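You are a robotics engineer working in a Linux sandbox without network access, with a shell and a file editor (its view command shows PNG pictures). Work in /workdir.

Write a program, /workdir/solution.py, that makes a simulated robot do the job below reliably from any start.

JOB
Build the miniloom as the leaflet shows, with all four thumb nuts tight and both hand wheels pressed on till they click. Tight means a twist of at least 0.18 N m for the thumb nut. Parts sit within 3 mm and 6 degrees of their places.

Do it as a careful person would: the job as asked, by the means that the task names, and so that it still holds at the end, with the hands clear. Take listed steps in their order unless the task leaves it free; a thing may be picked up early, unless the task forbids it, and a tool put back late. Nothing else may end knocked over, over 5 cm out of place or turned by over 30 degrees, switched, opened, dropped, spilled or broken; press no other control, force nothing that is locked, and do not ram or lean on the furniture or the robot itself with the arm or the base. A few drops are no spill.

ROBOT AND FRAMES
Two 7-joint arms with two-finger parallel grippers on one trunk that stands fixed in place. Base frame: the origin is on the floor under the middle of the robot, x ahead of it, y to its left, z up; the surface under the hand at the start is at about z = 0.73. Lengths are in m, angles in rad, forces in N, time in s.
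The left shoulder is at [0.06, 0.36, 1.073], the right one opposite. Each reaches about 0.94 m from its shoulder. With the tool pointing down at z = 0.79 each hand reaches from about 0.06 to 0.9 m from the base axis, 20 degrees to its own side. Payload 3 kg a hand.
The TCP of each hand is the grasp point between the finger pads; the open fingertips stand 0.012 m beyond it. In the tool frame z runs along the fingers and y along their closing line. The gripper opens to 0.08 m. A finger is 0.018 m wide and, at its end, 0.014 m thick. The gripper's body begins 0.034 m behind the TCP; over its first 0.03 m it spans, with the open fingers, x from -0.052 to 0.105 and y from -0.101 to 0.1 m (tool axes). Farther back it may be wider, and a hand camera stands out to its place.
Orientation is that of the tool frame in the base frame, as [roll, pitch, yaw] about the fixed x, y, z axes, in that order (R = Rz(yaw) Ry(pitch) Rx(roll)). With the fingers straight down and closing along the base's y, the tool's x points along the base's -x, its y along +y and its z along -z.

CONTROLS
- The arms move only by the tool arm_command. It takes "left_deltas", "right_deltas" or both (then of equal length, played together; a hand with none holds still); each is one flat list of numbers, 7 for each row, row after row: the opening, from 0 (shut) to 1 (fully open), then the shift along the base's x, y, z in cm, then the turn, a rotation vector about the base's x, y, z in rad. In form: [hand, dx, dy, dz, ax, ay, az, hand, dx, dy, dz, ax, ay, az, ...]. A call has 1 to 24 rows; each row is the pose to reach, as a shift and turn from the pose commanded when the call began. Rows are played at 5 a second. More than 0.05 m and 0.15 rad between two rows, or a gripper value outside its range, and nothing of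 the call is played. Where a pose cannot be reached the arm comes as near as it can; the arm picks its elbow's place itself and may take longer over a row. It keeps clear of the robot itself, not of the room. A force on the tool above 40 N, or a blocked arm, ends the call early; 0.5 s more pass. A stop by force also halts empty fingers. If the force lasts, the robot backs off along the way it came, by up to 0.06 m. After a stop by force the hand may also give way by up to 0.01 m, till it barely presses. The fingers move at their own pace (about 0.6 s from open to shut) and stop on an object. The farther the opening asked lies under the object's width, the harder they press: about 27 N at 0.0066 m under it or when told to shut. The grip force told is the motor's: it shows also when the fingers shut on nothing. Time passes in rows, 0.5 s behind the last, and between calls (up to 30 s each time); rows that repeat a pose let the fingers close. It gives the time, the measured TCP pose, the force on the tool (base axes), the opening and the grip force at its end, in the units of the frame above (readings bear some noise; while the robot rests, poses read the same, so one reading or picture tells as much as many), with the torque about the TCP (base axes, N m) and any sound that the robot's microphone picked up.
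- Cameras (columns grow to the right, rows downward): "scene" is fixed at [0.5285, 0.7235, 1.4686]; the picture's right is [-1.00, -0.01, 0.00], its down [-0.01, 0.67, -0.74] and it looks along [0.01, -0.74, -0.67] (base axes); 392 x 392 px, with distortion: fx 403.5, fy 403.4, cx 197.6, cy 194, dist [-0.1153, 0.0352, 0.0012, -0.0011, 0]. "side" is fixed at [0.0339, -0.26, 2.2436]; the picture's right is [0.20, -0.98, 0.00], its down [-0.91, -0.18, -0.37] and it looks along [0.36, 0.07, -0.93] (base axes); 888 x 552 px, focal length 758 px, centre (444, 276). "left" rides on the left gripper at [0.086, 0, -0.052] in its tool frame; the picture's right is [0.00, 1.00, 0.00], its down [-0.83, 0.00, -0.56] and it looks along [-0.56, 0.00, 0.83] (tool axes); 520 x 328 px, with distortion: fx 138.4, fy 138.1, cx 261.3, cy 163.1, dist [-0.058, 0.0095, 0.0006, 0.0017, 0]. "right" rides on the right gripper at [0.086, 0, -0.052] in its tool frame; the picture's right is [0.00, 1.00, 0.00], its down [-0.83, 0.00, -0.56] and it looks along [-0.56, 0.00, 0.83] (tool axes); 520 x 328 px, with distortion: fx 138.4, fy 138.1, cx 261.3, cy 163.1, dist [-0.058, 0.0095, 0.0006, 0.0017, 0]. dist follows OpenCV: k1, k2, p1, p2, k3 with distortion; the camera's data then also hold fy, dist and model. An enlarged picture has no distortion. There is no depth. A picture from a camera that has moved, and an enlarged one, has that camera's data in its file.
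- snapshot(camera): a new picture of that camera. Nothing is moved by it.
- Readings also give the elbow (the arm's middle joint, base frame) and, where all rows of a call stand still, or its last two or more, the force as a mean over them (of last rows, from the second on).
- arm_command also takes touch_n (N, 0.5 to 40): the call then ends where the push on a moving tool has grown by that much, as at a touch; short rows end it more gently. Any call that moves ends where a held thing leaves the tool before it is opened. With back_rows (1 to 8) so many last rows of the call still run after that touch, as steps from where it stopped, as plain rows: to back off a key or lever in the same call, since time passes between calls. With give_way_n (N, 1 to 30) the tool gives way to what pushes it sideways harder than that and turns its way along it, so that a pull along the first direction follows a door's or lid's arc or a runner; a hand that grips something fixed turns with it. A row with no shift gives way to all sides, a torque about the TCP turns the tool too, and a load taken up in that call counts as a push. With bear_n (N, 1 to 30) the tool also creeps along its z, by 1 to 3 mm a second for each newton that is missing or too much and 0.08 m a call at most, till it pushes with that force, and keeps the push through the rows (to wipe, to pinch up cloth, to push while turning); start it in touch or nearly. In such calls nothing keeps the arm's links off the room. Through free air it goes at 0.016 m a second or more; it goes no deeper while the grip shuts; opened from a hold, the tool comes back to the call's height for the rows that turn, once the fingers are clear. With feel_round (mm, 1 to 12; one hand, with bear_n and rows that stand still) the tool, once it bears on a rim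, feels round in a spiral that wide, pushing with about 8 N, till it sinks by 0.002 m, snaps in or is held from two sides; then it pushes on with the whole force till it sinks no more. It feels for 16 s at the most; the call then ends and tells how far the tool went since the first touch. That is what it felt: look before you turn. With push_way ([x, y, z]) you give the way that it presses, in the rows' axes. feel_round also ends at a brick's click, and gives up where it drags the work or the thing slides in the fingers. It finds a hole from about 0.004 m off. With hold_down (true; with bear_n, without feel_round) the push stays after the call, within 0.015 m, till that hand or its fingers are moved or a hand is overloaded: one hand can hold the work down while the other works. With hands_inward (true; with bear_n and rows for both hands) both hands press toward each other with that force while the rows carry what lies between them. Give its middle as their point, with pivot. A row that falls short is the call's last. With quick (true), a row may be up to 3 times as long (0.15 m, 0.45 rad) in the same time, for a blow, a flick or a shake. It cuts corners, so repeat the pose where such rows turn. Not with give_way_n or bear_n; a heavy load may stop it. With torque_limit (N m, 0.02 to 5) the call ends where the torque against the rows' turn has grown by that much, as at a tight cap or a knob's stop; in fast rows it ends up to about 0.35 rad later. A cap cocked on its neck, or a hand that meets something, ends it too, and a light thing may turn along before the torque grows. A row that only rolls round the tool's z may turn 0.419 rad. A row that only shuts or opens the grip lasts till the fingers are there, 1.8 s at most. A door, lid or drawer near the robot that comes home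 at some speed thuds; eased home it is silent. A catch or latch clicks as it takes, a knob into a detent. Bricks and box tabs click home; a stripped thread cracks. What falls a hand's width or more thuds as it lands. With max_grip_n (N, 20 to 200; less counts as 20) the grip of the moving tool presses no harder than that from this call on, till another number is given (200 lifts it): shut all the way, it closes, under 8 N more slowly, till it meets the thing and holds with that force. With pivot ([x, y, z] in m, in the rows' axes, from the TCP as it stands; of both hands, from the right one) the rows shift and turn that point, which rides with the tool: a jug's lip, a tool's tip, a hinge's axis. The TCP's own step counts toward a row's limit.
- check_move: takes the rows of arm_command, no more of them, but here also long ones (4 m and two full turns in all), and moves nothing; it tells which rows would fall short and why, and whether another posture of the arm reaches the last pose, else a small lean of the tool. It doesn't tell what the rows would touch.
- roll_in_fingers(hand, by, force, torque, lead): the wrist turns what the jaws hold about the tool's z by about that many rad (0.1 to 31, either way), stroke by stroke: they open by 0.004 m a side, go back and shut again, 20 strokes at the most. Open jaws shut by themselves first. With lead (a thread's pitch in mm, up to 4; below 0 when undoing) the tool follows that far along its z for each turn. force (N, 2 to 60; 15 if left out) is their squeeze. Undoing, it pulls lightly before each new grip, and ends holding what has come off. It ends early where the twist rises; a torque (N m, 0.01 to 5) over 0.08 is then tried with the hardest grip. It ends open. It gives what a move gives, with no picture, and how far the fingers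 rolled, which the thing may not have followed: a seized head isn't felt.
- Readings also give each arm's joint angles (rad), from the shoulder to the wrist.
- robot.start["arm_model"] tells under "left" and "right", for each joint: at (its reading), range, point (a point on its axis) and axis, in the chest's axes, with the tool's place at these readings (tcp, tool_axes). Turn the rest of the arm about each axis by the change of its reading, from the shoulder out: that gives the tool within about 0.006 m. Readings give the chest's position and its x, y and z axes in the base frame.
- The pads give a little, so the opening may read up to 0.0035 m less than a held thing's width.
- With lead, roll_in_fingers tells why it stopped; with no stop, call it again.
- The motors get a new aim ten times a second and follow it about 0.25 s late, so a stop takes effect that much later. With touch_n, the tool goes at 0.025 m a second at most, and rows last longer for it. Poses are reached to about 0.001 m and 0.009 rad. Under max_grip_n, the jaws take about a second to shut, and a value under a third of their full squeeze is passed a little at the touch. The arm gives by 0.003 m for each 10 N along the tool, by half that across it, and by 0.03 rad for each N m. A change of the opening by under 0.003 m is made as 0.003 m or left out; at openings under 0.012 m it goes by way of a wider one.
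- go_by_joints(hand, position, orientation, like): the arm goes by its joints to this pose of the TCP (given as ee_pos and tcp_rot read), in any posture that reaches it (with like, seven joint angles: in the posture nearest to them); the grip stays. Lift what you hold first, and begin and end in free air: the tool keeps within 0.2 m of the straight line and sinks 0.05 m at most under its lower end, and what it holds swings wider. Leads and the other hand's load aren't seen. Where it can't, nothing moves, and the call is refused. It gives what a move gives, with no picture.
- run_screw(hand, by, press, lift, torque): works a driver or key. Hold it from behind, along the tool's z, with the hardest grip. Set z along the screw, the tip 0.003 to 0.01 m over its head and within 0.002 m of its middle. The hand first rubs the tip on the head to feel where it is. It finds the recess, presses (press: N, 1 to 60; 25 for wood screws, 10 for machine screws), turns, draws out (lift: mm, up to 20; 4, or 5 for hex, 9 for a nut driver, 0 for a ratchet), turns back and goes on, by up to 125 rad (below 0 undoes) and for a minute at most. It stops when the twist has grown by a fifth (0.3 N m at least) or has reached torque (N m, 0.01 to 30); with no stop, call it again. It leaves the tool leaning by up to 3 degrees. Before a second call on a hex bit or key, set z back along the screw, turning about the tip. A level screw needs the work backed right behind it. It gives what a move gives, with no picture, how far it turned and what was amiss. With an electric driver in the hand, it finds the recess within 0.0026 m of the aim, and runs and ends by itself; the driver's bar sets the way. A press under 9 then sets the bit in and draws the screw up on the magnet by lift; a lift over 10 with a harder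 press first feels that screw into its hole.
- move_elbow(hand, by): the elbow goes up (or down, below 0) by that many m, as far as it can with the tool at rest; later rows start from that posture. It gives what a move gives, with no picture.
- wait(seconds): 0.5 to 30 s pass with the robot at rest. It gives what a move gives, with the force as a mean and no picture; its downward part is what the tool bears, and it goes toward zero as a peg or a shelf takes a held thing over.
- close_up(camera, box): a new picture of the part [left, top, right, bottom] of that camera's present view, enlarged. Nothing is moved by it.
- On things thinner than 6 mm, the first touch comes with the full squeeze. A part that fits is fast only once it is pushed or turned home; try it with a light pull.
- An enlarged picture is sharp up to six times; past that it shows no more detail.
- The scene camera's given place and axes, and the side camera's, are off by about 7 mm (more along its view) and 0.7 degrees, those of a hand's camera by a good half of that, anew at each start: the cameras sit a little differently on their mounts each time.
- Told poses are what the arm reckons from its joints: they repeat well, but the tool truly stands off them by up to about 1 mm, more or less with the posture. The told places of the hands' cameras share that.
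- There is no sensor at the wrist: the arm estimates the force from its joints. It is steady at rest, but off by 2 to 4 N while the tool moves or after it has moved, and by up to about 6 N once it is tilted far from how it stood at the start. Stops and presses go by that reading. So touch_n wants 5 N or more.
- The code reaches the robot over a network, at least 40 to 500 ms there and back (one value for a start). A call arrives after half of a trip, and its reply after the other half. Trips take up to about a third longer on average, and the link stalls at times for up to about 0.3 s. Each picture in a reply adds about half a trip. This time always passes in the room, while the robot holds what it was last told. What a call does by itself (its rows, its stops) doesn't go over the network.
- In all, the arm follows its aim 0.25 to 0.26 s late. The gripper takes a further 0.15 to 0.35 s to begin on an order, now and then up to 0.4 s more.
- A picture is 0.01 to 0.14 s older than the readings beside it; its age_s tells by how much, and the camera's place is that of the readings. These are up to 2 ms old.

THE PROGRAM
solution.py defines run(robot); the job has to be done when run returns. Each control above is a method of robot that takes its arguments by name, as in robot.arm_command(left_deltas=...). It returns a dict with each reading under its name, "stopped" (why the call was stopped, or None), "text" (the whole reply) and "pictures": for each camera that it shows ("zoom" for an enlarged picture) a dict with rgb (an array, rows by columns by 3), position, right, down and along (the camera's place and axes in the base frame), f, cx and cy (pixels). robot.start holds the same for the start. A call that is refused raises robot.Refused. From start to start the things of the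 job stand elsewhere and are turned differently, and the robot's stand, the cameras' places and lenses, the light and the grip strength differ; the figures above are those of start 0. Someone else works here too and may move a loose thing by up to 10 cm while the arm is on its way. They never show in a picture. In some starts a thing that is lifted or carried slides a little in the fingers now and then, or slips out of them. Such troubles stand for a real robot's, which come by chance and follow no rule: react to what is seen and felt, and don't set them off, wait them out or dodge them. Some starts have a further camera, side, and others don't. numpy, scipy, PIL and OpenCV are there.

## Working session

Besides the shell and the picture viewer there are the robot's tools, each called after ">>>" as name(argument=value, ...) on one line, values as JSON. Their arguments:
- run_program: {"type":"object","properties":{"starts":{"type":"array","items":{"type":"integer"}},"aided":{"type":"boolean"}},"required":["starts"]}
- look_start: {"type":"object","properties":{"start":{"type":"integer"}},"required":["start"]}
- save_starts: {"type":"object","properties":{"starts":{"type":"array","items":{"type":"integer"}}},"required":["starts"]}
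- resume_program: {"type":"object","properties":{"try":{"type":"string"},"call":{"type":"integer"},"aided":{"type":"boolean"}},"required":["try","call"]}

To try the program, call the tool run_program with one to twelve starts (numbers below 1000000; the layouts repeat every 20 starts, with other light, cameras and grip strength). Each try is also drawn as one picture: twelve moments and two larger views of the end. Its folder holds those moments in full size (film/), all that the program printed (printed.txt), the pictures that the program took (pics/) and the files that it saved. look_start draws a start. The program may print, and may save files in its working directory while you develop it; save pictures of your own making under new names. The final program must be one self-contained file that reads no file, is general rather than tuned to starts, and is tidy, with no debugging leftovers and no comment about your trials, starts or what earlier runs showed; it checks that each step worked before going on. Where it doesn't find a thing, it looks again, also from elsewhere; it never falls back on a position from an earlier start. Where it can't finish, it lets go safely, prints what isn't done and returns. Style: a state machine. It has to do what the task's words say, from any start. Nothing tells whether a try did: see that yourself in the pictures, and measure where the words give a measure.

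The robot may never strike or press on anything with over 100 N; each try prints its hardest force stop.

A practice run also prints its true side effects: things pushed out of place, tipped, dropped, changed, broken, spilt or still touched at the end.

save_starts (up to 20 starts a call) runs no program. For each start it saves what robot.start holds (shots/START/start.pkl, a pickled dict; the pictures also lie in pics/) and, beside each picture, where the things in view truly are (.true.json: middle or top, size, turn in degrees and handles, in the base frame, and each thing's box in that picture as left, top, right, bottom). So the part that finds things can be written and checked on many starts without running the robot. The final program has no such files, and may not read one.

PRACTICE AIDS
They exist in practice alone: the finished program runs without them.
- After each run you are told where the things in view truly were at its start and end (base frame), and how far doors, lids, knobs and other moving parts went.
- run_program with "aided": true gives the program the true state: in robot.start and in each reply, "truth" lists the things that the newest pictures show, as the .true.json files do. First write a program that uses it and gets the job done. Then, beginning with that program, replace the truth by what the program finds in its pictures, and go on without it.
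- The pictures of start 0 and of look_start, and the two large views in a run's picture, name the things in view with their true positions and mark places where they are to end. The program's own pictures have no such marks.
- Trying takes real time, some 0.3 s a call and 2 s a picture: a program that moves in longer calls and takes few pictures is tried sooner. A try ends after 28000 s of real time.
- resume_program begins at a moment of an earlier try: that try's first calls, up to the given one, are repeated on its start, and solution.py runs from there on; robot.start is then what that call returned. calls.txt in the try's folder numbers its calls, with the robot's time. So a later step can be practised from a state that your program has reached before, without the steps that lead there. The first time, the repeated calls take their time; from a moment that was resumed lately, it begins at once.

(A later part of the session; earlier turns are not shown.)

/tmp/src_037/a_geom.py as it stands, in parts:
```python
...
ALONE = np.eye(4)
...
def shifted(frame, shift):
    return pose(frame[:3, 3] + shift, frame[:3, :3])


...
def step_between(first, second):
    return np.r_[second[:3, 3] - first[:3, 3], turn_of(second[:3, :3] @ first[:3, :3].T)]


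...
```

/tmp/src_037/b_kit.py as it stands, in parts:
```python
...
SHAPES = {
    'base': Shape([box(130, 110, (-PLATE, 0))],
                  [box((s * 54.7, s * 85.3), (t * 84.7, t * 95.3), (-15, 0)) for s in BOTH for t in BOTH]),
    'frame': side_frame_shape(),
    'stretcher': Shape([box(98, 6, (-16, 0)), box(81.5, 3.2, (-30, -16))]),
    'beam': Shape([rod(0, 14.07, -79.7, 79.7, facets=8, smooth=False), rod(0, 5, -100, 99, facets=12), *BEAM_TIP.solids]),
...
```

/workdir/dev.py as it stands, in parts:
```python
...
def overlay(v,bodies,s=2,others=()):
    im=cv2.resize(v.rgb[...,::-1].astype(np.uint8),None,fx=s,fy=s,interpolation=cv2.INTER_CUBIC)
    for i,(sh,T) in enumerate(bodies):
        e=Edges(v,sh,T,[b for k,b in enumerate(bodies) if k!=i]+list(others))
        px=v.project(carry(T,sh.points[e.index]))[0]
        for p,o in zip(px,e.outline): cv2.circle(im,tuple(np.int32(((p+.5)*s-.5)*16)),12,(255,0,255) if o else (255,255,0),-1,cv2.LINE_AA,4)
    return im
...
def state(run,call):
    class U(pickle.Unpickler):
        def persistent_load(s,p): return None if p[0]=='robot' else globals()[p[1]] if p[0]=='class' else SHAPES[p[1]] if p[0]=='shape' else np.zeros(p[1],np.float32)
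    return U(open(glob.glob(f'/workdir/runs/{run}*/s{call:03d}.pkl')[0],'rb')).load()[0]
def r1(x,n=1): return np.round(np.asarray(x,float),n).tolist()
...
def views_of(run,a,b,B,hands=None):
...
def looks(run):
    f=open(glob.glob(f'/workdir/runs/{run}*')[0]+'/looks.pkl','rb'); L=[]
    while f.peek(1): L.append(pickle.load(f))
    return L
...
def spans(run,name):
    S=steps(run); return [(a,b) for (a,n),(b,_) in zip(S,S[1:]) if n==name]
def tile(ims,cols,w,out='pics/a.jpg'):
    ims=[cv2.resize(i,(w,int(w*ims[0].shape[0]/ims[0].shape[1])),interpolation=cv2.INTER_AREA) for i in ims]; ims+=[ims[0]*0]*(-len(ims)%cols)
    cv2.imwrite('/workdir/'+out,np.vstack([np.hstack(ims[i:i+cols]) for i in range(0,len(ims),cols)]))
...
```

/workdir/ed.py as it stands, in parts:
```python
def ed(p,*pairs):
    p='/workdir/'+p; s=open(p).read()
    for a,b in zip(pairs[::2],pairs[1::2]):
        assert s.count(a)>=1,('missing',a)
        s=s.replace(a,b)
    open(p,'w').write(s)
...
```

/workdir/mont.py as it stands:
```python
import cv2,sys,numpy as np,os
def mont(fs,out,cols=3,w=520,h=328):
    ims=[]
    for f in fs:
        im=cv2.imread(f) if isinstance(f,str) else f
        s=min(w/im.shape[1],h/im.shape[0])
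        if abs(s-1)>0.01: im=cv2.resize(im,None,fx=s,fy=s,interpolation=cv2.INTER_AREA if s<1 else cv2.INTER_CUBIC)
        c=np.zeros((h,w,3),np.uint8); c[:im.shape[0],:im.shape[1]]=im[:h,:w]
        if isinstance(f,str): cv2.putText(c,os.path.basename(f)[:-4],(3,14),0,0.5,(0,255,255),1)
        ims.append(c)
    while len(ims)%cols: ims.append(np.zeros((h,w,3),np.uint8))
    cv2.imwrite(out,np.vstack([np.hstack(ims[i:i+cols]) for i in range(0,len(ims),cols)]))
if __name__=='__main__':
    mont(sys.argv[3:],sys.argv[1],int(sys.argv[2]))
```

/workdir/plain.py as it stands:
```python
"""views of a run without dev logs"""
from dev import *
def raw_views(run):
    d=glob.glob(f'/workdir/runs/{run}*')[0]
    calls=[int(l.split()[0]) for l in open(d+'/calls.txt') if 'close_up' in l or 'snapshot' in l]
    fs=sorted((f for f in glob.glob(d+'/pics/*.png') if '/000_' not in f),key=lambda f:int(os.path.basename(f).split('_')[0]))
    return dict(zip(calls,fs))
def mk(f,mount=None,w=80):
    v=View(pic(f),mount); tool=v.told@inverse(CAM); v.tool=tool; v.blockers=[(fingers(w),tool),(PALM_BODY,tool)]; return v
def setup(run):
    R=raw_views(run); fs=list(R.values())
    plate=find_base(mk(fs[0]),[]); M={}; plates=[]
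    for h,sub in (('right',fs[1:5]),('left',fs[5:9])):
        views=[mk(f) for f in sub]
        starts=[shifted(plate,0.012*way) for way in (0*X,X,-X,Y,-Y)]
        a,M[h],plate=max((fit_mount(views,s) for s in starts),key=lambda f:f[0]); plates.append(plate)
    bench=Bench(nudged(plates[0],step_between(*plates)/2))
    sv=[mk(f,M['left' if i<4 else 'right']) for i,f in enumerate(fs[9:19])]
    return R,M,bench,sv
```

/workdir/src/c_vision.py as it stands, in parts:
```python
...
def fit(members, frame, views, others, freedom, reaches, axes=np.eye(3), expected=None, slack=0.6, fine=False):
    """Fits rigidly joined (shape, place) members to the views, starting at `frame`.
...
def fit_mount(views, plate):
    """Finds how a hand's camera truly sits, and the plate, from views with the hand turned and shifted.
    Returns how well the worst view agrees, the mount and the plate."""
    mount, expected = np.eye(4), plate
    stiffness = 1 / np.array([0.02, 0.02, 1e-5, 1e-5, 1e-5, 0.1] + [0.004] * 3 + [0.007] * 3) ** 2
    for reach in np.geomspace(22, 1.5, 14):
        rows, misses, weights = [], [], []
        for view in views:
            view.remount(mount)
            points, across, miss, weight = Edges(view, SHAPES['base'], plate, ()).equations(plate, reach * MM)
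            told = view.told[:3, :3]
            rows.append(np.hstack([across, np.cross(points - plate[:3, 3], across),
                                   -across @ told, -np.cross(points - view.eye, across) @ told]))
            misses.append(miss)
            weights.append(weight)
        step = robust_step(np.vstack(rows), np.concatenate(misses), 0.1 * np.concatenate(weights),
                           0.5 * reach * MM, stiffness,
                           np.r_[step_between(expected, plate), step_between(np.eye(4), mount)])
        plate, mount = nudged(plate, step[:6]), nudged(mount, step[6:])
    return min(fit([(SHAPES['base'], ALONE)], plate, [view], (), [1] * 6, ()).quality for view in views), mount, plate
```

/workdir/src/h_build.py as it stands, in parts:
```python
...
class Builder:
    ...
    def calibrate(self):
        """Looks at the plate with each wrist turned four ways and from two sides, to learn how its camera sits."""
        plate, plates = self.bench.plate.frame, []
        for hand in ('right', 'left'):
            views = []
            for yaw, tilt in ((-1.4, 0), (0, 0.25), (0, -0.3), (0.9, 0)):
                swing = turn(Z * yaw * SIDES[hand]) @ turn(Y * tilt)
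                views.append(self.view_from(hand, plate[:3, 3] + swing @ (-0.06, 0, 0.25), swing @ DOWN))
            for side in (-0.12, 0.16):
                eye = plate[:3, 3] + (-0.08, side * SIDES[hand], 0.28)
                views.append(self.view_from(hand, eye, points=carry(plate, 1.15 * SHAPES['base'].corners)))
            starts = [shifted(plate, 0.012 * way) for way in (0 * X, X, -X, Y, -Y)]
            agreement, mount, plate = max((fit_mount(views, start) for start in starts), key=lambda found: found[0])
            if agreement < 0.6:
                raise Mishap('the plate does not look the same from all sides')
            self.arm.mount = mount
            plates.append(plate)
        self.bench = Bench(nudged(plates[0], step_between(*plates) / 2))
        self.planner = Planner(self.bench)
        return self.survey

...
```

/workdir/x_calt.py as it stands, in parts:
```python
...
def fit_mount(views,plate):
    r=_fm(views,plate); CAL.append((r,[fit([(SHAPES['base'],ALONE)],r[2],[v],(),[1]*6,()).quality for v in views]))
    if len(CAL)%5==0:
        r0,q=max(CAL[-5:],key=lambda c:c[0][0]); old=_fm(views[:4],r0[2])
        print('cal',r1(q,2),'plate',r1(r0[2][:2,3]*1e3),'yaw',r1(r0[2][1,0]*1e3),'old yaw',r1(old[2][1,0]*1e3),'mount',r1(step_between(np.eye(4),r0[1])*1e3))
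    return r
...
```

>>> run_program(starts=[338,303,380,357,311,305], aided=true)

```text
start 338: the program ran to its end; ended at 151 s after 95 calls; force stops 0; side effects: none; picture: runs/044_start338/film.png
truly, at the start (base frame, m): side frame middle [0.68, 0.145, 0.79], turned -90.0 degrees; keeper strip middle [0.707, 0.204, 0.735], turned -92.0 degrees; cross rail middle [0.718, 0.11, 0.736], turned -179.0 degrees; loom beam middle [0.617, 0.261, 0.743], turned -84.0 degrees; heddle block middle [0.47, -0.048, 0.76], turned 155.0 degrees; side frame middle [0.68, -0.215, 0.79], turned -90.0 degrees; keeper strip middle [0.656, -0.276, 0.735], turned -88.0 degrees; cross rail middle [0.68, -0.318, 0.736], turned 0.0 degrees; loom beam middle [0.659, -0.366, 0.743], turned -92.0 degrees; heddle block middle [0.597, -0.58, 0.76], turned 76.0 degrees; stretcher middle [0.699, 0.412, 0.745], turned -5.0 degrees; small heddle middle [0.68, -0.438, 0.773], turned 0.0 degrees; thumb nut middle [0.479, 0.081, 0.736], turned 47.0 degrees; thumb nut middle [0.623, 0.33, 0.736], turned -48.0 degrees; hand wheel middle [0.5, 0.34, 0.761], turned 90.0 degrees; thumb nut middle [0.679, -0.494, 0.736], turned 144.0 degrees
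truly, at the end (base frame, m): side frame middle [0.68, 0.145, 0.79], turned -90.0 degrees; keeper strip middle [0.707, 0.204, 0.735], turned -92.0 degrees; cross rail middle [0.718, 0.11, 0.736], turned -179.0 degrees; loom beam middle [0.617, 0.261, 0.743], turned -84.0 degrees; heddle block middle [0.47, -0.048, 0.76], turned 155.0 degrees; side frame middle [0.68, -0.215, 0.79], turned -90.0 degrees; keeper strip middle [0.656, -0.276, 0.735], turned -88.0 degrees; cross rail middle [0.68, -0.318, 0.736], turned 0.0 degrees; loom beam middle [0.659, -0.366, 0.743], turned -92.0 degrees; heddle block middle [0.597, -0.58, 0.76], turned 76.0 degrees; stretcher middle [0.699, 0.412, 0.745], turned -5.0 degrees; small heddle middle [0.68, -0.438, 0.773], turned 0.0 degrees; thumb nut middle [0.479, 0.081, 0.736], turned 47.0 degrees; thumb nut middle [0.623, 0.33, 0.736], turned -48.0 degrees; hand wheel middle [0.5, 0.34, 0.761], turned 90.0 degrees; thumb nut middle [0.679, -0.494, 0.736], turned 144.0 degrees
cal [0.99, 0.77, 0.42, 0.99, 0.97, 0.74] plate [655.9, -34.5] yaw -0.5 old yaw 17.7 mount [1.2, 2.5, -3.1, -1.3, -4.6, 10.5]
calibrate: the plate does not look the same from all sides
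cal [0.99, 0.8, 0.48, 0.99, 0.97, 0.74] plate [655.9, -34.4] yaw -0.5 old yaw 20.7 mount [1.0, 2.7, -2.9, -0.8, -4.2, 11.0]
calibrate: the plate does not look the same from all sides
cal [0.98, 0.81, 0.4, 0.98, 0.94, 0.74] plate [655.7, -34.4] yaw -2.0 old yaw 19.1 mount [1.4, 2.8, -2.8, 0.7, -5.3, 11.9]
calibrate: the plate does not look the same from all sides
cal [0.99, 0.72, 0.6, 0.96, 0.97, 0.73] plate [655.7, -34.5] yaw 0.2 old yaw 20.6 mount [1.1, 2.4, -3.0, -1.5, -4.0, 10.2]
cal [0.99, 1.0, 0.97, 0.99, 0.97, 0.78] plate [654.7, -33.7] yaw -0.6 old yaw -1.1 mount [1.5, 0.8, 4.1, 2.8, -4.8, -5.7]
missing [] 0
truth []

start 303: the program ran to its end; ended at 91 s after 58 calls; force stops 0; side effects: none; picture: runs/044_start303/film.png
truly, at the start (base frame, m): side frame middle [0.43, 0.245, 0.79], turned -90.0 degrees; keeper strip middle [0.423, 0.294, 0.735], turned -88.0 degrees; cross rail middle [0.42, 0.349, 0.736], turned 2.0 degrees; loom beam middle [0.523, 0.418, 0.743], turned -87.0 degrees; heddle block middle [0.229, 0.077, 0.76], turned -54.0 degrees; side frame middle [0.43, -0.115, 0.79], turned -90.0 degrees; keeper strip middle [0.389, -0.167, 0.735], turned -91.0 degrees; cross rail middle [0.383, -0.217, 0.736], turned -7.0 degrees; loom beam middle [0.524, -0.287, 0.743], turned -90.0 degrees; heddle block middle [0.245, -0.237, 0.76], turned -139.0 degrees; stretcher middle [0.43, 0.468, 0.747], turned 0.0 degrees; small heddle middle [0.43, -0.338, 0.773], turned 0.0 degrees; thumb nut middle [0.226, 0.2, 0.736], turned 171.0 degrees; thumb nut middle [0.26, 0.314, 0.736], turned 122.0 degrees; hand wheel middle [0.25, 0.44, 0.761], turned 90.0 degrees; thumb nut middle [0.326, -0.284, 0.736], turned 105.0 degrees
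truly, at the end (base frame, m): side frame middle [0.43, 0.245, 0.79], turned -90.0 degrees; keeper strip middle [0.423, 0.294, 0.735], turned -88.0 degrees; cross rail middle [0.42, 0.349, 0.736], turned 2.0 degrees; loom beam middle [0.523, 0.418, 0.743], turned -87.0 degrees; heddle block middle [0.229, 0.077, 0.76], turned -54.0 degrees; side frame middle [0.43, -0.115, 0.79], turned -90.0 degrees; keeper strip middle [0.389, -0.167, 0.735], turned -91.0 degrees; cross rail middle [0.383, -0.217, 0.736], turned -7.0 degrees; loom beam middle [0.524, -0.287, 0.743], turned -90.0 degrees; heddle block middle [0.245, -0.237, 0.76], turned -139.0 degrees; stretcher middle [0.43, 0.468, 0.747], turned 0.0 degrees; small heddle middle [0.43, -0.338, 0.773], turned 0.0 degrees; thumb nut middle [0.226, 0.2, 0.736], turned 171.0 degrees; thumb nut middle [0.26, 0.314, 0.736], turned 122.0 degrees; hand wheel middle [0.25, 0.44, 0.761], turned 90.0 degrees; thumb nut middle [0.326, -0.284, 0.736], turned 105.0 degrees
cal [0.99, 0.92, 0.94, 1.0, 0.97, 0.78] plate [403.4, 66.2] yaw 3.5 old yaw 12.2 mount [0.6, 0.5, 6.2, 0.6, 1.3, 9.2]
cal [0.99, 1.0, 0.99, 0.97, 0.97, 0.8] plate [404.4, 65.1] yaw 0.6 old yaw -1.4 mount [-0.6, 0.2, -3.5, 3.4, 2.3, -1.3]
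missing [] 0
truth []

start 380: the program ran to its end; ended at 88 s after 54 calls; force stops 0; side effects: none; picture: runs/044_start380/film.png
truly, at the start (base frame, m): side frame middle [0.68, 0.045, 0.79], turned -90.0 degrees; keeper strip middle [0.691, 0.092, 0.735], turned -87.0 degrees; cross rail middle [0.703, 0.141, 0.736], turned 1.0 degrees; loom beam middle [0.703, 0.22, 0.743], turned -97.0 degrees; heddle block middle [0.602, 0.313, 0.76], turned -46.0 degrees; side frame middle [0.68, -0.315, 0.79], turned -90.0 degrees; keeper strip middle [0.657, -0.391, 0.735], turned 79.0 degrees; cross rail middle [0.752, -0.667, 0.736], turned 151.0 degrees; loom beam middle [0.679, -0.475, 0.743], turned -101.0 degrees; heddle block middle [0.505, -0.469, 0.76], turned 53.0 degrees; stretcher middle [0.68, 0.268, 0.747], turned 0.0 degrees; small heddle middle [0.68, -0.538, 0.773], turned 0.0 degrees; thumb nut middle [0.473, -0.066, 0.736], turned -161.0 degrees; thumb nut middle [0.481, -0.122, 0.736], turned -179.0 degrees; hand wheel middle [0.5, 0.24, 0.761], turned 90.0 degrees; thumb nut middle [0.498, -0.61, 0.736], turned -148.0 degrees
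truly, at the end (base frame, m): side frame middle [0.68, 0.045, 0.79], turned -90.0 degrees; keeper strip middle [0.691, 0.092, 0.735], turned -87.0 degrees; cross rail middle [0.703, 0.141, 0.736], turned 1.0 degrees; loom beam middle [0.703, 0.22, 0.743], turned -97.0 degrees; heddle block middle [0.602, 0.313, 0.76], turned -46.0 degrees; side frame middle [0.68, -0.315, 0.79], turned -90.0 degrees; keeper strip middle [0.657, -0.391, 0.735], turned 79.0 degrees; cross rail middle [0.752, -0.667, 0.736], turned 151.0 degrees; loom beam middle [0.679, -0.475, 0.743], turned -101.0 degrees; heddle block middle [0.505, -0.469, 0.76], turned 53.0 degrees; stretcher middle [0.68, 0.268, 0.747], turned 0.0 degrees; small heddle middle [0.68, -0.538, 0.773], turned 0.0 degrees; thumb nut middle [0.473, -0.066, 0.736], turned -161.0 degrees; thumb nut middle [0.481, -0.122, 0.736], turned -179.0 degrees; hand wheel middle [0.5, 0.24, 0.761], turned 90.0 degrees; thumb nut middle [0.498, -0.61, 0.736], turned -148.0 degrees
cal [1.0, 0.98, 0.66, 1.0, 0.98, 0.8] plate [655.2, -133.1] yaw 5.1 old yaw 0.8 mount [1.1, 2.3, 3.5, 4.6, -0.3, 0.8]
cal [0.99, 0.96, 0.97, 0.98, 0.97, 0.79] plate [655.8, -134.9] yaw 0.8 old yaw 2.2 mount [-0.9, -2.5, 0.2, -4.3, -2.2, 4.9]
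missing [] 0
truth []

start 357: the program ran to its end; ended at 91 s after 53 calls; force stops 0; side effects: none; picture: runs/044_start357/film.png
truly, at the start (base frame, m): side frame middle [0.58, 0.145, 0.79], turned -90.0 degrees; keeper strip middle [0.548, 0.18, 0.735], turned -90.0 degrees; cross rail middle [0.382, 0.01, 0.736], turned 97.0 degrees; loom beam middle [0.685, 0.281, 0.743], turned -88.0 degrees; heddle block middle [0.576, 0.231, 0.76], turned -48.0 degrees; side frame middle [0.58, -0.215, 0.79], turned -90.0 degrees; keeper strip middle [0.521, -0.537, 0.735], turned -86.0 degrees; cross rail middle [0.616, -0.27, 0.736], turned 5.0 degrees; loom beam middle [0.568, -0.394, 0.743], turned -84.0 degrees; heddle block middle [0.475, -0.325, 0.76], turned 119.0 degrees; stretcher middle [0.558, 0.411, 0.745], turned -20.0 degrees; small heddle middle [0.58, -0.438, 0.773], turned 0.0 degrees; thumb nut middle [0.47, 0.311, 0.736], turned -18.0 degrees; thumb nut middle [0.375, 0.181, 0.736], turned -164.0 degrees; hand wheel middle [0.4, 0.34, 0.761], turned 90.0 degrees; thumb nut middle [0.371, -0.133, 0.736], turned 2.0 degrees
truly, at the end (base frame, m): side frame middle [0.58, 0.145, 0.79], turned -90.0 degrees; keeper strip middle [0.548, 0.18, 0.735], turned -90.0 degrees; cross rail middle [0.382, 0.01, 0.736], turned 97.0 degrees; loom beam middle [0.685, 0.281, 0.743], turned -88.0 degrees; heddle block middle [0.576, 0.231, 0.76], turned -48.0 degrees; side frame middle [0.58, -0.215, 0.79], turned -90.0 degrees; keeper strip middle [0.521, -0.537, 0.735], turned -86.0 degrees; cross rail middle [0.616, -0.27, 0.736], turned 5.0 degrees; loom beam middle [0.568, -0.394, 0.743], turned -84.0 degrees; heddle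 block middle [0.475, -0.325, 0.76], turned 119.0 degrees; stretcher middle [0.558, 0.411, 0.745], turned -20.0 degrees; small heddle middle [0.58, -0.438, 0.773], turned 0.0 degrees; thumb nut middle [0.47, 0.311, 0.736], turned -18.0 degrees; thumb nut middle [0.375, 0.181, 0.736], turned -164.0 degrees; hand wheel middle [0.4, 0.34, 0.761], turned 90.0 degrees; thumb nut middle [0.371, -0.133, 0.736], turned 2.0 degrees
cal [0.99, 0.96, 0.99, 0.99, 0.98, 0.79] plate [554.9, -35.0] yaw -0.4 old yaw 3.1 mount [4.5, 2.8, 1.8, 3.9, -2.4, 2.9]
cal [1.0, 0.97, 0.99, 0.99, 0.99, 0.78] plate [554.6, -35.1] yaw -1.1 old yaw 0.5 mount [0.2, -3.5, 3.7, 4.5, -6.2, 1.2]
missing [] 0
truth []

start 311: the program ran to its end; ended at 93 s after 54 calls; force stops 0; side effects: none; picture: runs/044_start311/film.png
truly, at the start (base frame, m): side frame middle [0.68, 0.095, 0.79], turned -90.0 degrees; keeper strip middle [0.672, 0.148, 0.735], turned -88.0 degrees; cross rail middle [0.698, 0.194, 0.736], turned 0.0 degrees; loom beam middle [0.692, 0.267, 0.743], turned -88.0 degrees; heddle block middle [0.45, 0.378, 0.76], turned -12.0 degrees; side frame middle [0.68, -0.265, 0.79], turned -90.0 degrees; keeper strip middle [0.661, -0.311, 0.735], turned -94.0 degrees; cross rail middle [0.679, -0.357, 0.736], turned 0.0 degrees; loom beam middle [0.625, -0.4, 0.743], turned -90.0 degrees; heddle block middle [0.465, -0.179, 0.76], turned -48.0 degrees; stretcher middle [0.619, 0.359, 0.745], turned -159.0 degrees; small heddle middle [0.68, -0.488, 0.773], turned 0.0 degrees; thumb nut middle [0.479, -0.052, 0.736], turned 163.0 degrees; thumb nut middle [0.51, 0.21, 0.736], turned 45.0 degrees; hand wheel middle [0.5, 0.29, 0.761], turned 90.0 degrees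; thumb nut middle [0.485, 0.041, 0.736], turned 14.0 degrees
truly, at the end (base frame, m): side frame middle [0.68, 0.095, 0.79], turned -90.0 degrees; keeper strip middle [0.672, 0.148, 0.735], turned -88.0 degrees; cross rail middle [0.698, 0.194, 0.736], turned 0.0 degrees; loom beam middle [0.692, 0.267, 0.743], turned -88.0 degrees; heddle block middle [0.45, 0.378, 0.76], turned -12.0 degrees; side frame middle [0.68, -0.265, 0.79], turned -90.0 degrees; keeper strip middle [0.661, -0.311, 0.735], turned -94.0 degrees; cross rail middle [0.679, -0.357, 0.736], turned 0.0 degrees; loom beam middle [0.625, -0.4, 0.743], turned -90.0 degrees; heddle block middle [0.465, -0.179, 0.76], turned -48.0 degrees; stretcher middle [0.619, 0.359, 0.745], turned -159.0 degrees; small heddle middle [0.68, -0.488, 0.773], turned 0.0 degrees; thumb nut middle [0.479, -0.052, 0.736], turned 163.0 degrees; thumb nut middle [0.51, 0.21, 0.736], turned 45.0 degrees; hand wheel middle [0.5, 0.29, 0.761], turned 90.0 degrees; thumb nut middle [0.485, 0.041, 0.736], turned 14.0 degrees
cal [1.0, 0.99, 0.99, 1.0, 0.98, 0.81] plate [655.3, -85.8] yaw -1.7 old yaw -0.1 mount [-0.0, -2.6, 6.4, 5.1, -1.9, 1.7]
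cal [1.0, 0.99, 0.99, 1.0, 0.99, 0.8] plate [653.9, -84.8] yaw -0.2 old yaw 0.5 mount [3.9, -0.3, -3.5, -7.8, -7.2, 2.3]
missing [] 0
truth []

start 305: the program ran to its end; ended at 98 s after 54 calls; force stops 0; side effects: none; picture: runs/044_start305/film.png
truly, at the start (base frame, m): side frame middle [0.68, 0.095, 0.79], turned -90.0 degrees; keeper strip middle [0.631, 0.149, 0.735], turned -91.0 degrees; cross rail middle [0.707, 0.193, 0.736], turned 0.0 degrees; loom beam middle [0.689, 0.266, 0.743], turned -92.0 degrees; heddle block middle [0.469, -0.102, 0.76], turned 28.0 degrees; side frame middle [0.68, -0.265, 0.79], turned -90.0 degrees; keeper strip middle [0.68, -0.32, 0.735], turned -90.0 degrees; cross rail middle [0.66, -0.359, 0.736], turned -1.0 degrees; loom beam middle [0.647, -0.424, 0.743], turned -91.0 degrees; heddle block middle [0.485, -0.335, 0.76], turned -156.0 degrees; stretcher middle [0.641, 0.348, 0.745], turned -2.0 degrees; small heddle middle [0.68, -0.488, 0.773], turned 0.0 degrees; thumb nut middle [0.502, 0.345, 0.736], turned -152.0 degrees; thumb nut middle [0.473, 0.21, 0.736], turned 110.0 degrees; hand wheel middle [0.5, 0.29, 0.761], turned 90.0 degrees; thumb nut middle [0.625, -0.591, 0.736], turned -114.0 degrees
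truly, at the end (base frame, m): side frame middle [0.68, 0.095, 0.79], turned -90.0 degrees; keeper strip middle [0.631, 0.149, 0.735], turned -91.0 degrees; cross rail middle [0.707, 0.193, 0.736], turned 0.0 degrees; loom beam middle [0.689, 0.266, 0.743], turned -92.0 degrees; heddle block middle [0.469, -0.102, 0.76], turned 28.0 degrees; side frame middle [0.68, -0.265, 0.79], turned -90.0 degrees; keeper strip middle [0.68, -0.32, 0.735], turned -90.0 degrees; cross rail middle [0.66, -0.359, 0.736], turned -1.0 degrees; loom beam middle [0.647, -0.424, 0.743], turned -91.0 degrees; heddle block middle [0.485, -0.335, 0.76], turned -156.0 degrees; stretcher middle [0.641, 0.348, 0.745], turned -2.0 degrees; small heddle middle [0.68, -0.488, 0.773], turned 0.0 degrees; thumb nut middle [0.502, 0.345, 0.736], turned -152.0 degrees; thumb nut middle [0.473, 0.21, 0.736], turned 110.0 degrees; hand wheel middle [0.5, 0.29, 0.761], turned 90.0 degrees; thumb nut middle [0.625, -0.591, 0.736], turned -114.0 degrees
cal [1.0, 0.94, 0.96, 1.0, 0.97, 0.78] plate [655.2, -85.5] yaw -0.9 old yaw 0.2 mount [-1.5, 4.7, 4.6, -0.8, 2.5, 3.7]
cal [1.0, 0.99, 1.0, 0.99, 0.99, 0.8] plate [655.1, -85.5] yaw -0.7 old yaw -0.7 mount [-0.7, 1.4, 2.2, 1.9, -2.6, 4.1]
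missing [] 0
truth []
```

```bash
cd /workdir; grep -n "^def " dev.py plain.py; cat runs/044_start338/log.txt | head; head -30 runs/044_start338/calls.txt | cut -c1-200
```

```text
dev.py:4:def pic(f):
dev.py:6:def ray(v,px):
dev.py:8:def hit(v,px,axis,val):
dev.py:10:def overlay(v,bodies,s=2,others=()):
dev.py:17:def ortho(v,origin,u,w,ur,wr,ppm=4,grid=10):
dev.py:28:def state(run,call):
dev.py:32:def r1(x,n=1): return np.round(np.asarray(x,float),n).tolist()
dev.py:34:def views_of(run,a,b,B,hands=None):
dev.py:52:def true_body(t):
dev.py:56:def looks(run):
dev.py:60:def truth_of(run,a,b):
dev.py:63:def steps(run):
dev.py:65:def spans(run,name):
dev.py:67:def tile(ims,cols,w,out='pics/a.jpg'):
plain.py:3:def raw_views(run):
plain.py:8:def mk(f,mount=None,w=80):
plain.py:10:def setup(run):
0 t0 r0 find_plate 
   reach: left hand out of reach, approached as far as the arm can: row 1
4 t7 r4 calibrate 
16 t25 r17 recover  q [0.2, 0.3, 0.1, 1.9, -0.0, 0.9, 0.3]
16 t25 r17 find_plate 
18 t29 r19 calibrate 
30 t47 r29 recover  q [0.3, 0.3, 0.0, 1.9, -0.0, 0.9, 0.3]
30 t47 r29 find_plate 
32 t51 r31 calibrate 
44 t69 r41 recover  q [0.3, 0.3, -0.0, 1.9, 0.0, 0.9, 0.3]
1 3.8 s arm_command
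2 5.4 s move_elbow
3 7.3 s arm_command
4 7.4 s close_up
5 11.1 s arm_command
6 11.2 s close_up
7 14.6 s arm_command
8 14.7 s close_up
9 16.9 s arm_command
10 16.9 s close_up
11 19.8 s arm_command
12 19.9 s close_up
13 22.5 s arm_command
14 22.6 s close_up
15 25.3 s arm_command
16 25.4 s close_up
17 29.2 s arm_command
18 29.2 s close_up
19 32.9 s arm_command
20 32.9 s close_up
21 36.4 s arm_command
22 36.4 s close_up
23 38.7 s arm_command
24 38.7 s close_up
25 41.6 s arm_command
26 41.6 s close_up
27 44.3 s arm_command
28 44.3 s close_up
29 47.1 s arm_command
30 47.2 s close_up
```

```bash
cd /workdir && sed -n 1,75p dev.py && cat > /tmp/c1.py <<'E'
from dev import *
run='044_start338'
B=state(run,4)
L=looks(run); print(type(L))
E
python3 /tmp/c1.py
```

```text
import glob,json,os,sys
for _f in sorted(glob.glob('/workdir/src/*.py')): exec(compile(open(_f).read(),_f,'exec'))
from mont import mont
def pic(f):
    j=json.load(open(f[:-3]+'json')); j['rgb']=cv2.imread(f)[...,::-1].copy(); return j
def ray(v,px):
    d=np.r_[(np.array(px)-v.centre)/v.focal,1]; return v.camera[:3,:3]@d
def hit(v,px,axis,val):
    d=ray(v,px); return v.eye+d*(val-v.eye[axis])/d[axis]
def overlay(v,bodies,s=2,others=()):
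    im=cv2.resize(v.rgb[...,::-1].astype(np.uint8),None,fx=s,fy=s,interpolation=cv2.INTER_CUBIC)
    for i,(sh,T) in enumerate(bodies):
        e=Edges(v,sh,T,[b for k,b in enumerate(bodies) if k!=i]+list(others))
        px=v.project(carry(T,sh.points[e.index]))[0]
        for p,o in zip(px,e.outline): cv2.circle(im,tuple(np.int32(((p+.5)*s-.5)*16)),12,(255,0,255) if o else (255,255,0),-1,cv2.LINE_AA,4)
    return im
def ortho(v,origin,u,w,ur,wr,ppm=4,grid=10):
    a=np.arange(ur[0]*ppm,ur[1]*ppm)/ppm; b=np.arange(wr[1]*ppm,wr[0]*ppm,-1)/ppm
    P=np.array(origin)+MM*(a[None,:,None]*np.array(u)+b[:,None,None]*np.array(w))
    px,ok=v.project(P); im=(sample(v.rgb,px)*ok[...,None])[...,::-1].astype(np.uint8).copy(); o=im.copy()
    for i,x in enumerate(a):
        if x%grid==0: o[:,i]=255; cv2.putText(im,f'{x:.0f}',(i+1,10),0,0.33,(0,255,255),1) if x%(2*grid)==0 else 0
    for i,x in enumerate(b):
        if x%grid==0: o[i]=255; cv2.putText(im,f'{x:.0f}',(1,i-1),0,0.33,(0,255,255),1)
    return cv2.addWeighted(im,0.8,o,0.2,0)
import pickle
Grasp.rough=False
def state(run,call):
    class U(pickle.Unpickler):
        def persistent_load(s,p): return None if p[0]=='robot' else globals()[p[1]] if p[0]=='class' else SHAPES[p[1]] if p[0]=='shape' else np.zeros(p[1],np.float32)
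    return U(open(glob.glob(f'/workdir/runs/{run}*/s{call:03d}.pkl')[0],'rb')).load()[0]
def r1(x,n=1): return np.round(np.asarray(x,float),n).tolist()
CAM=pose((.086,0,-.052),np.array([[0,1,0],[-.829,0,-.559],[-.559,0,.829]]).T)
def views_of(run,a,b,B,hands=None):
    d=glob.glob(f'/workdir/runs/{run}*')[0]; out=[]
    if os.path.exists(d+'/looks.pkl'):
        f=open(d+'/looks.pkl','rb'); L=[]
        while f.peek(1): L.append(pickle.load(f))
        J={f:json.load(open(f)) for f in glob.glob(d+'/pics/*.json') if 'true' not in f}
        for n,meta,mount,tool,width in L:
            if a<n<=b:
                f=min(J,key=lambda f:length(np.subtract(J[f]['position'],meta['position']))+abs(J[f]['cx']-meta['cx'])+abs(J[f].get('age_s',0)-meta.get('age_s',0))+length(np.subtract(J[f]['right'],meta['right'])))
                v=View(pic(f[:-4]+'png'),mount,[(fingers(round(width*1e3)),tool),(PALM_BODY,tool)]); v.n=n; out.append(v)
        return out
    calls=[int(l.split()[0]) for l in open(d+'/calls.txt') if 'close_up' in l or 'snapshot' in l]
    for n,f in zip(calls,sorted(f for f in glob.glob(d+'/pics/*.png') if '/000_' not in f)):
        if a<n<=b:
            v=View(pic(f)); tool=v.told@inverse(CAM); h={'L':'left','R':'right'}[hands[len(out)]]
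            v.remount(B.arms[h].mount); v.blockers=[(fingers(80),tool),(PALM_BODY,tool)]; v.n=n; out.append(v)
    return out
KN={'side frame':'frame','keeper strip':'keeper','cross rail':'rail','loom beam':'beam','heddle block':'block','stretcher':'stretcher','small heddle':'heddle','thumb nut':'nut','hand wheel':'wheel'}
def true_body(t):
    k=KN[t['name']]; yaw=t['yaw']+{'frame':90,'keeper':90,'beam':-90,'block':90,'wheel':180}.get(k,0)
    R=turn(Z*np.radians(yaw)); c=SHAPES[k].corners; mid=(c.min(0)+c.max(0))/2
    b=Body(k,pose(np.array(t['centre'])-R@mid,R)); b.t=t; return b
def looks(run):
    f=open(glob.glob(f'/workdir/runs/{run}*')[0]+'/looks.pkl','rb'); L=[]
    while f.peek(1): L.append(pickle.load(f))
    return L
def truth_of(run,a,b):
    T={(t['name'],tuple(np.round(t['centre'],2))):t for n,m,*_ in looks(run) if a<n<=b for t in m['truth'] or () if t['name'] in KN}
    return [true_body(t) for t in T.values()]
def steps(run):
    return [(int(l.split()[0]),l.split()[3]) for l in open(glob.glob(f'/workdir/runs/{run}*')[0]+'/log.txt') if l[:1].isdigit()]
def spans(run,name):
    S=steps(run); return [(a,b) for (a,n),(b,_) in zip(S,S[1:]) if n==name]
def tile(ims,cols,w,out='pics/a.jpg'):
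    ims=[cv2.resize(i,(w,int(w*ims[0].shape[0]/ims[0].shape[1])),interpolation=cv2.INTER_AREA) for i in ims]; ims+=[ims[0]*0]*(-len(ims)%cols)
    cv2.imwrite('/workdir/'+out,np.vstack([np.hstack(ims[i:i+cols]) for i in range(0,len(ims),cols)]))
bgr=lambda v:v.rgb[...,::-1].astype(np.uint8)
<class 'list'>
```

```bash
cd /workdir && cat > /tmp/c1.py <<'E'
from dev import *
run='044_start338'
B=state(run,4)
V=views_of(run,4,16,B)
a,m,p=fit_mount(V,B.bench.plate.frame)
for v in V:
    F=fit([(SHAPES['base'],ALONE)],p,[v],(),(4,4,.1,.01,.01,1),(5,4,3,2,1))
    print(r1(F.quality,2),r1(step_between(p,F.frame)*1e3))
print([l[1].get('age_s') for l in looks(run)[:7]])
tile([overlay(v,[(SHAPES['base'],p)],1) for v in V],3,600)
E
python3 /tmp/c1.py
```

```text
0.99 [0.1, 0.0, 0.0, -0.0, -0.0, -0.3]
0.99 [1.1, -0.7, -0.0, -0.0, -0.0, -0.8]
0.97 [-1.0, 1.4, 0.0, 0.0, 0.0, 2.7]
0.99 [0.4, 0.0, -0.0, -0.0, 0.0, 1.5]
0.96 [0.3, -0.3, -0.0, -0.0, 0.0, -0.6]
0.77 [-0.1, 0.4, -0.0, -0.0, 0.0, 1.1]
[0.015, 0.023, 0.014, 0.042, 0.035, 0.039, 0.015]
```

View /workdir/pics/a.jpg

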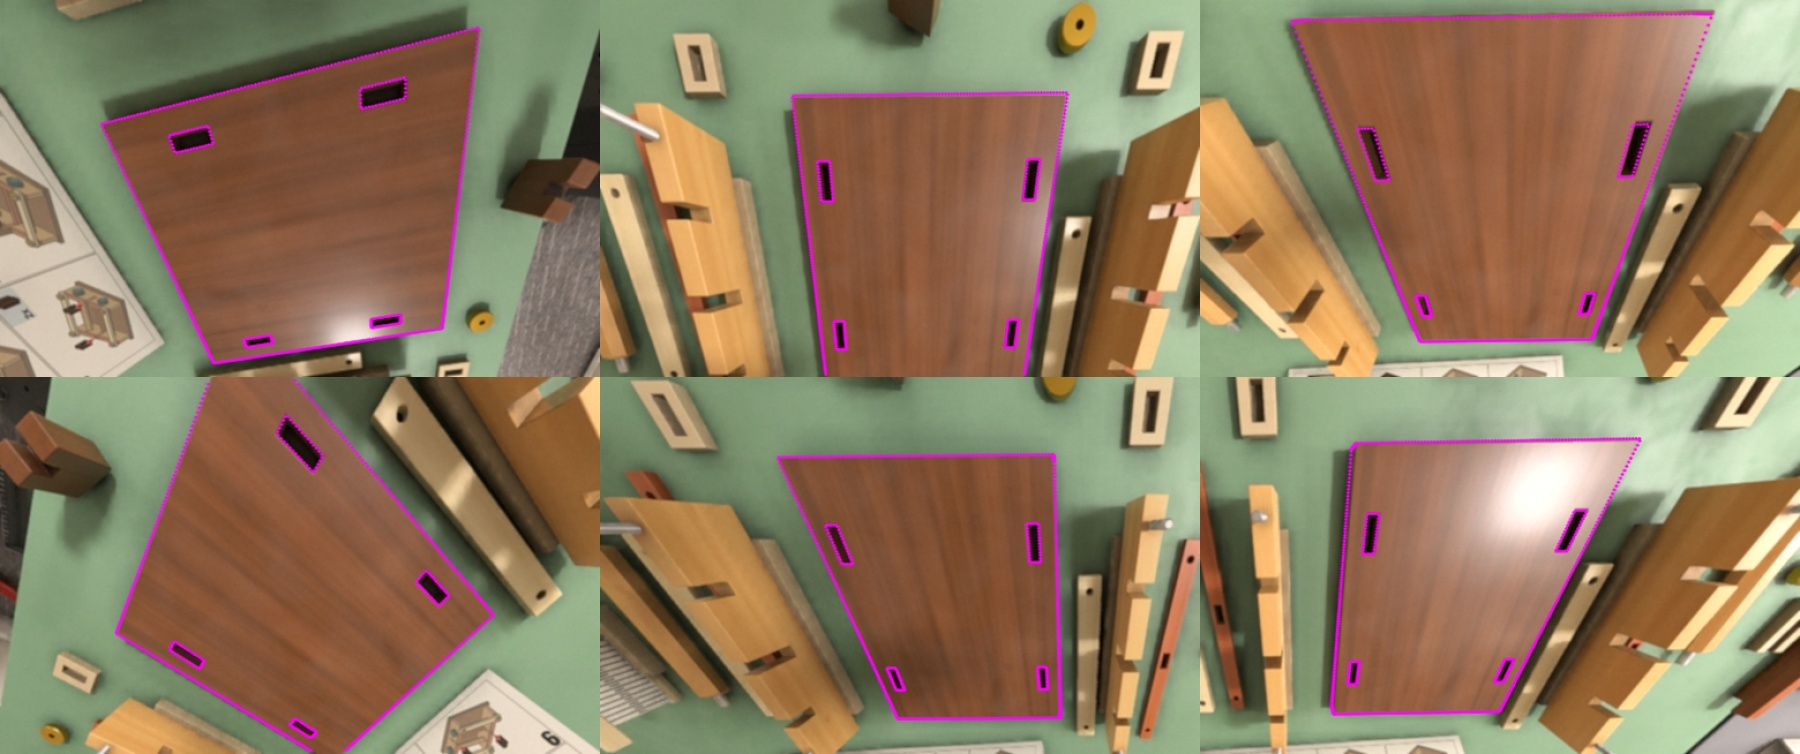

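```bash
cd /workdir && python3 - <<'E'
from ed import *
ed('src/c_vision.py',
"Returns how well the worst view agrees, the mount and the plate.","Returns how well the views agree with that, the mount and the plate.",
"return min(fit([(SHAPES['base'], ALONE)], plate, [view], (), [1] * 6, ()).quality for view in views), mount, plate",
"return fit([(SHAPES['base'], ALONE)], plate, views, (), [1] * 6, ()).quality, mount, plate")
ed('src/h_build.py',"if agreement < 0.6:","if agreement < 0.7:")
E
cat > /tmp/c2.py <<'E'
from dev import *
for run in sys.argv[1:]:
  for a,b in spans(run,'calibrate')[-1:]:
    B=state(run,a)
    V=views_of(run,a,b,B); plate=B.bench.plate.frame
    for W in (V[:6],):
        R=[fit_mount(W,shifted(plate,0.012*way)) for way in (0*X,X,-X,Y,-Y,3*X,3*Y,-3*Y)]
        print(run,[(r1(q,2),r1(p[:2,3]*1e3,0)) for q,m,p in R])
E
python3 /tmp/c2.py 044_start338 044_start303 044_start380 044_start357 044_start311 044_start305
```

```text
044_start338 [(0.83, [656.0, -34.0]), (0.83, [656.0, -34.0]), (0.83, [656.0, -34.0]), (0.83, [656.0, -34.0]), (0.83, [656.0, -34.0]), (0.37, [700.0, -34.0]), (0.3, [657.0, 6.0]), (0.41, [656.0, -45.0])]
044_start303 [(0.93, [403.0, 66.0]), (0.93, [403.0, 66.0]), (0.93, [403.0, 66.0]), (0.93, [403.0, 66.0]), (0.93, [403.0, 66.0]), (0.36, [448.0, 67.0]), (0.38, [403.0, 91.0]), (0.37, [404.0, 41.0])]
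044_start380 [(0.9, [655.0, -133.0]), (0.9, [655.0, -133.0]), (0.9, [655.0, -133.0]), (0.9, [655.0, -133.0]), (0.9, [655.0, -133.0]), (0.35, [700.0, -133.0]), (0.35, [655.0, -108.0]), (0.34, [655.0, -158.0])]
044_start357 [(0.95, [555.0, -35.0]), (0.95, [555.0, -35.0]), (0.95, [555.0, -35.0]), (0.95, [555.0, -35.0]), (0.95, [555.0, -35.0]), (0.42, [605.0, -35.0]), (0.39, [555.0, -10.0]), (0.38, [555.0, -60.0])]
044_start311 [(0.96, [655.0, -86.0]), (0.96, [655.0, -86.0]), (0.96, [655.0, -86.0]), (0.96, [655.0, -86.0]), (0.96, [655.0, -86.0]), (0.43, [700.0, -86.0]), (0.39, [655.0, -60.0]), (0.39, [655.0, -111.0])]
044_start305 [(0.94, [655.0, -86.0]), (0.94, [655.0, -86.0]), (0.94, [655.0, -86.0]), (0.94, [655.0, -86.0]), (0.94, [655.0, -86.0]), (0.34, [712.0, -85.0]), (0.38, [655.0, -60.0]), (0.43, [655.0, -96.0])]
```

```bash
cd /workdir && grep -n -A14 "^434 " runs/043_start357/log.txt | cut -c1-220; grep -n "SURROUNDINGS\|leaflet\|wall" src/b_kit.py; sed -n 430,446p runs/043_start357/calls.txt
```

```text
301:434 t879 r1053 plan 
302:434 t879 r1053 search 
303-   stop: stopped in row 13 (right hand): the force on the tool passed its limit at 52 N (the readings are from after th
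304-   MISSING ['rail'] 0
305-443 t912 r1077 recover  q [-0.6, -0.4, -0.3, 1.9, 0.0, 1.7, -1.9]
306-443 t912 r1077 unbend 
307-443 t912 r1077 plan 
308-443 t912 r1077 plan 
309-443 t912 r1077 plan 
310-443 t912 r1077 plan 
311-443 t912 r1077 plan 
312-443 t912 r1077 plan 
313-443 t912 r1077 finish 
43:    'leaflet': Shape([Prism([(0, 0), (274, 115), (274, 120), (0, 120)], 1, -212, 212)], spacing=7),
46:    'wall': Shape([box(500, 10, (0, 600))], spacing=10),
54:SURROUNDINGS = [('tray', at(-15, 512, -PLATE)), ('leaflet', at(195, 725, -PLATE)), ('wall', at(0, -810, -PLATE))]
59:# The leaflet's steps, in order: the kind of part and its seats in the loom.
430 873.3 s close_up
431 876.0 s arm_command
432 876.2 s close_up
433 879.3 s arm_command
434 879.5 s close_up
435 900.0 s arm_command
436 901.6 s go_by_joints
437 901.7 s close_up
438 904.5 s arm_command
439 905.9 s go_by_joints
440 906.1 s close_up
441 909.1 s arm_command
442 909.2 s close_up
443 912.5 s arm_command
444 915.6 s arm_command
```

```bash
cd /workdir && sed -i 's/if agreement < 0.7:/if agreement < 0.6:/' src/h_build.py && cat > /tmp/c3.py <<'E'
from dev import *
run='043_start357'
B=state(run,434); print(r1(np.array(B.leads)*1e3,0), r1(B.bench.origin[:3,3]*1e3,0))
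B=state(run,443); print(r1(B.arm.pose,3),B.arm.force)
for n,m,mount,tool,w in looks(run):
    if n>400: print(n,r1(tool[:3,3],3),r1(m['position'],3))
E
python3 /tmp/c3.py; sed -n 285,313p runs/043_start357/log.txt | cut -c1-200; sed -n 38,58p src/b_kit.py; grep -n "PALM" src/b_kit.py
```

```text
[[324.0, -681.0, 736.0]] [555.0, -35.0, 750.0]
[[-0.491, -0.866, 0.096, 0.31], [-0.863, 0.498, 0.08, -0.695], [-0.117, -0.043, -0.992, 1.305], [0.0, 0.0, 0.0, 1.0]] [-1.3  3.7  0.6]
402 [0.777, -0.248, 1.007] [0.718, -0.175, 1.046]
404 [0.768, -0.268, 1.007] [0.674, -0.258, 1.045]
406 [0.775, -0.287, 1.008] [0.71, -0.353, 1.047]
409 [0.801, -0.293, 1.007] [0.831, -0.381, 1.046]
412 [0.482, 0.434, 1.008] [0.394, 0.434, 1.061]
414 [0.68, 0.515, 1.008] [0.593, 0.516, 1.06]
417 [0.681, 0.294, 1.008] [0.594, 0.295, 1.06]
419 [0.48, 0.215, 1.008] [0.393, 0.214, 1.06]
424 [0.481, -0.014, 1.008] [0.394, -0.014, 1.06]
426 [0.68, 0.065, 1.007] [0.594, 0.066, 1.06]
428 [0.681, -0.176, 1.008] [0.594, -0.176, 1.06]
430 [0.481, -0.255, 1.008] [0.394, -0.254, 1.06]
432 [0.481, -0.485, 1.008] [0.394, -0.485, 1.06]
434 [0.68, -0.405, 1.008] [0.594, -0.405, 1.061]
437 [0.309, -0.66, 1.007] [0.25, -0.588, 1.046]
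440 [0.299, -0.679, 1.007] [0.207, -0.669, 1.046]
442 [0.306, -0.7, 1.008] [0.241, -0.767, 1.046]
391 t763 r941 search 
   cand rail False [0.5, 0.53, 0.49] [793.0, -269.0, 973.0] [0.96, 0.0, 0.27]
   cand rail False [0.43, 0.43, 0.45] [754.0, -4.0, 775.0] [-0.22, -0.98, 0.03]
   cand rail False [0.48, 0.48, 0.56] [818.0, -265.0, 1007.0] [-1.0, 0.05, 0.0]
   cand rail False [0.5, 0.53, 0.49] [793.0, -269.0, 973.0] [0.96, 0.0, 0.27]
   cand rail False [0.43, 0.43, 0.45] [754.0, -4.0, 775.0] [-0.22, -0.98, 0.03]
   cand rail False [0.48, 0.48, 0.56] [818.0, -265.0, 1007.0] [-1.0, 0.05, 0.0]
   MISSING ['rail'] 1
399 t794 r974 plan 
399 t794 r974 search 
   MISSING ['rail'] 0
409 t825 r1004 plan 
409 t825 r1004 survey 
   cand rail True [0.52, 0.52, 0.66] [324.0, -681.0, 736.0] [0.0, -0.0, 1.0]
   cand rail True [0.52, 0.52, 0.66] [324.0, -681.0, 736.0] [0.0, -0.0, 1.0]
   MISSING ['rail'] 1
434 t879 r1053 plan 
434 t879 r1053 search 
   stop: stopped in row 13 (right hand): the force on the tool passed its limit at 52 N (the readings are from after th
   MISSING ['rail'] 0
443 t912 r1077 recover  q [-0.6, -0.4, -0.3, 1.9, 0.0, 1.7, -1.9]
443 t912 r1077 unbend 
443 t912 r1077 plan 
443 t912 r1077 plan 
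443 t912 r1077 plan 
443 t912 r1077 plan 
443 t912 r1077 plan 
443 t912 r1077 plan 
443 t912 r1077 finish 
    'frame rest': Shape([box(99.5, 15.3, (0, 17))], [box((s * 54.7, s * 85.3), 5.3, (2, 17)) for s in BOTH]),
    'block rest': Shape([box(18, 12.3, (0, 13))], [box(10.5, 4.5, (2, 13))]),
    'wheel rest': Shape([box(15, 10, (0, 42))]),
    'stretcher rest': Shape([box(30, (s * 3.6, s * 15), (0, 14)) for s in BOTH]),
    'heddle rest': Shape([box(40, (s * 4.4, s * 12.4), (0, 16)) for s in BOTH]),
    'leaflet': Shape([Prism([(0, 0), (274, 115), (274, 120), (0, 120)], 1, -212, 212)], spacing=7),
    'tray': Shape([box(155, (0, 300), (0, 33))], spacing=6),
    'table': Shape([box((-222, 425), (-752, 462), (-10, 0))], spacing=100),
    'wall': Shape([box(500, 10, (0, 600))], spacing=10),
}

# The kit's rests, and the parts that may stand in them, round the base plate.
RESTS = [('stretcher rest', at(25, 403, -PLATE)), ('heddle rest', at(25, -403, -PLATE))]
RESTS += [('frame rest', at(25, s * 180, -PLATE)) for s in BOTH]
RESTS += [('block rest', at(-155, s * 184.7, -PLATE)) for s in BOTH]
RESTS += [('wheel rest', at(-155, y, -PLATE)) for y in (395, -375)]
SURROUNDINGS = [('tray', at(-15, 512, -PLATE)), ('leaflet', at(195, 725, -PLATE)), ('wall', at(0, -810, -PLATE))]
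RESTING = [('heddle', at(25, -403, 64)), ('stretcher', at(25, 403, 12))]
RESTING += [('frame', at(25, s * 180, -3.5)) for s in BOTH]
RESTING += [('wheel', at(-155, y, 11, -90)) for y in (378, -392)]

98:PALM = Shape([Prism([(-34, -20), (-34, 20), (-95, 32), (-125, 32), (-125, -32), (-95, -32)], 1, -102, 102),
102:PALM_BODY = Shape(PALM.solids[:1], spacing=20)
```

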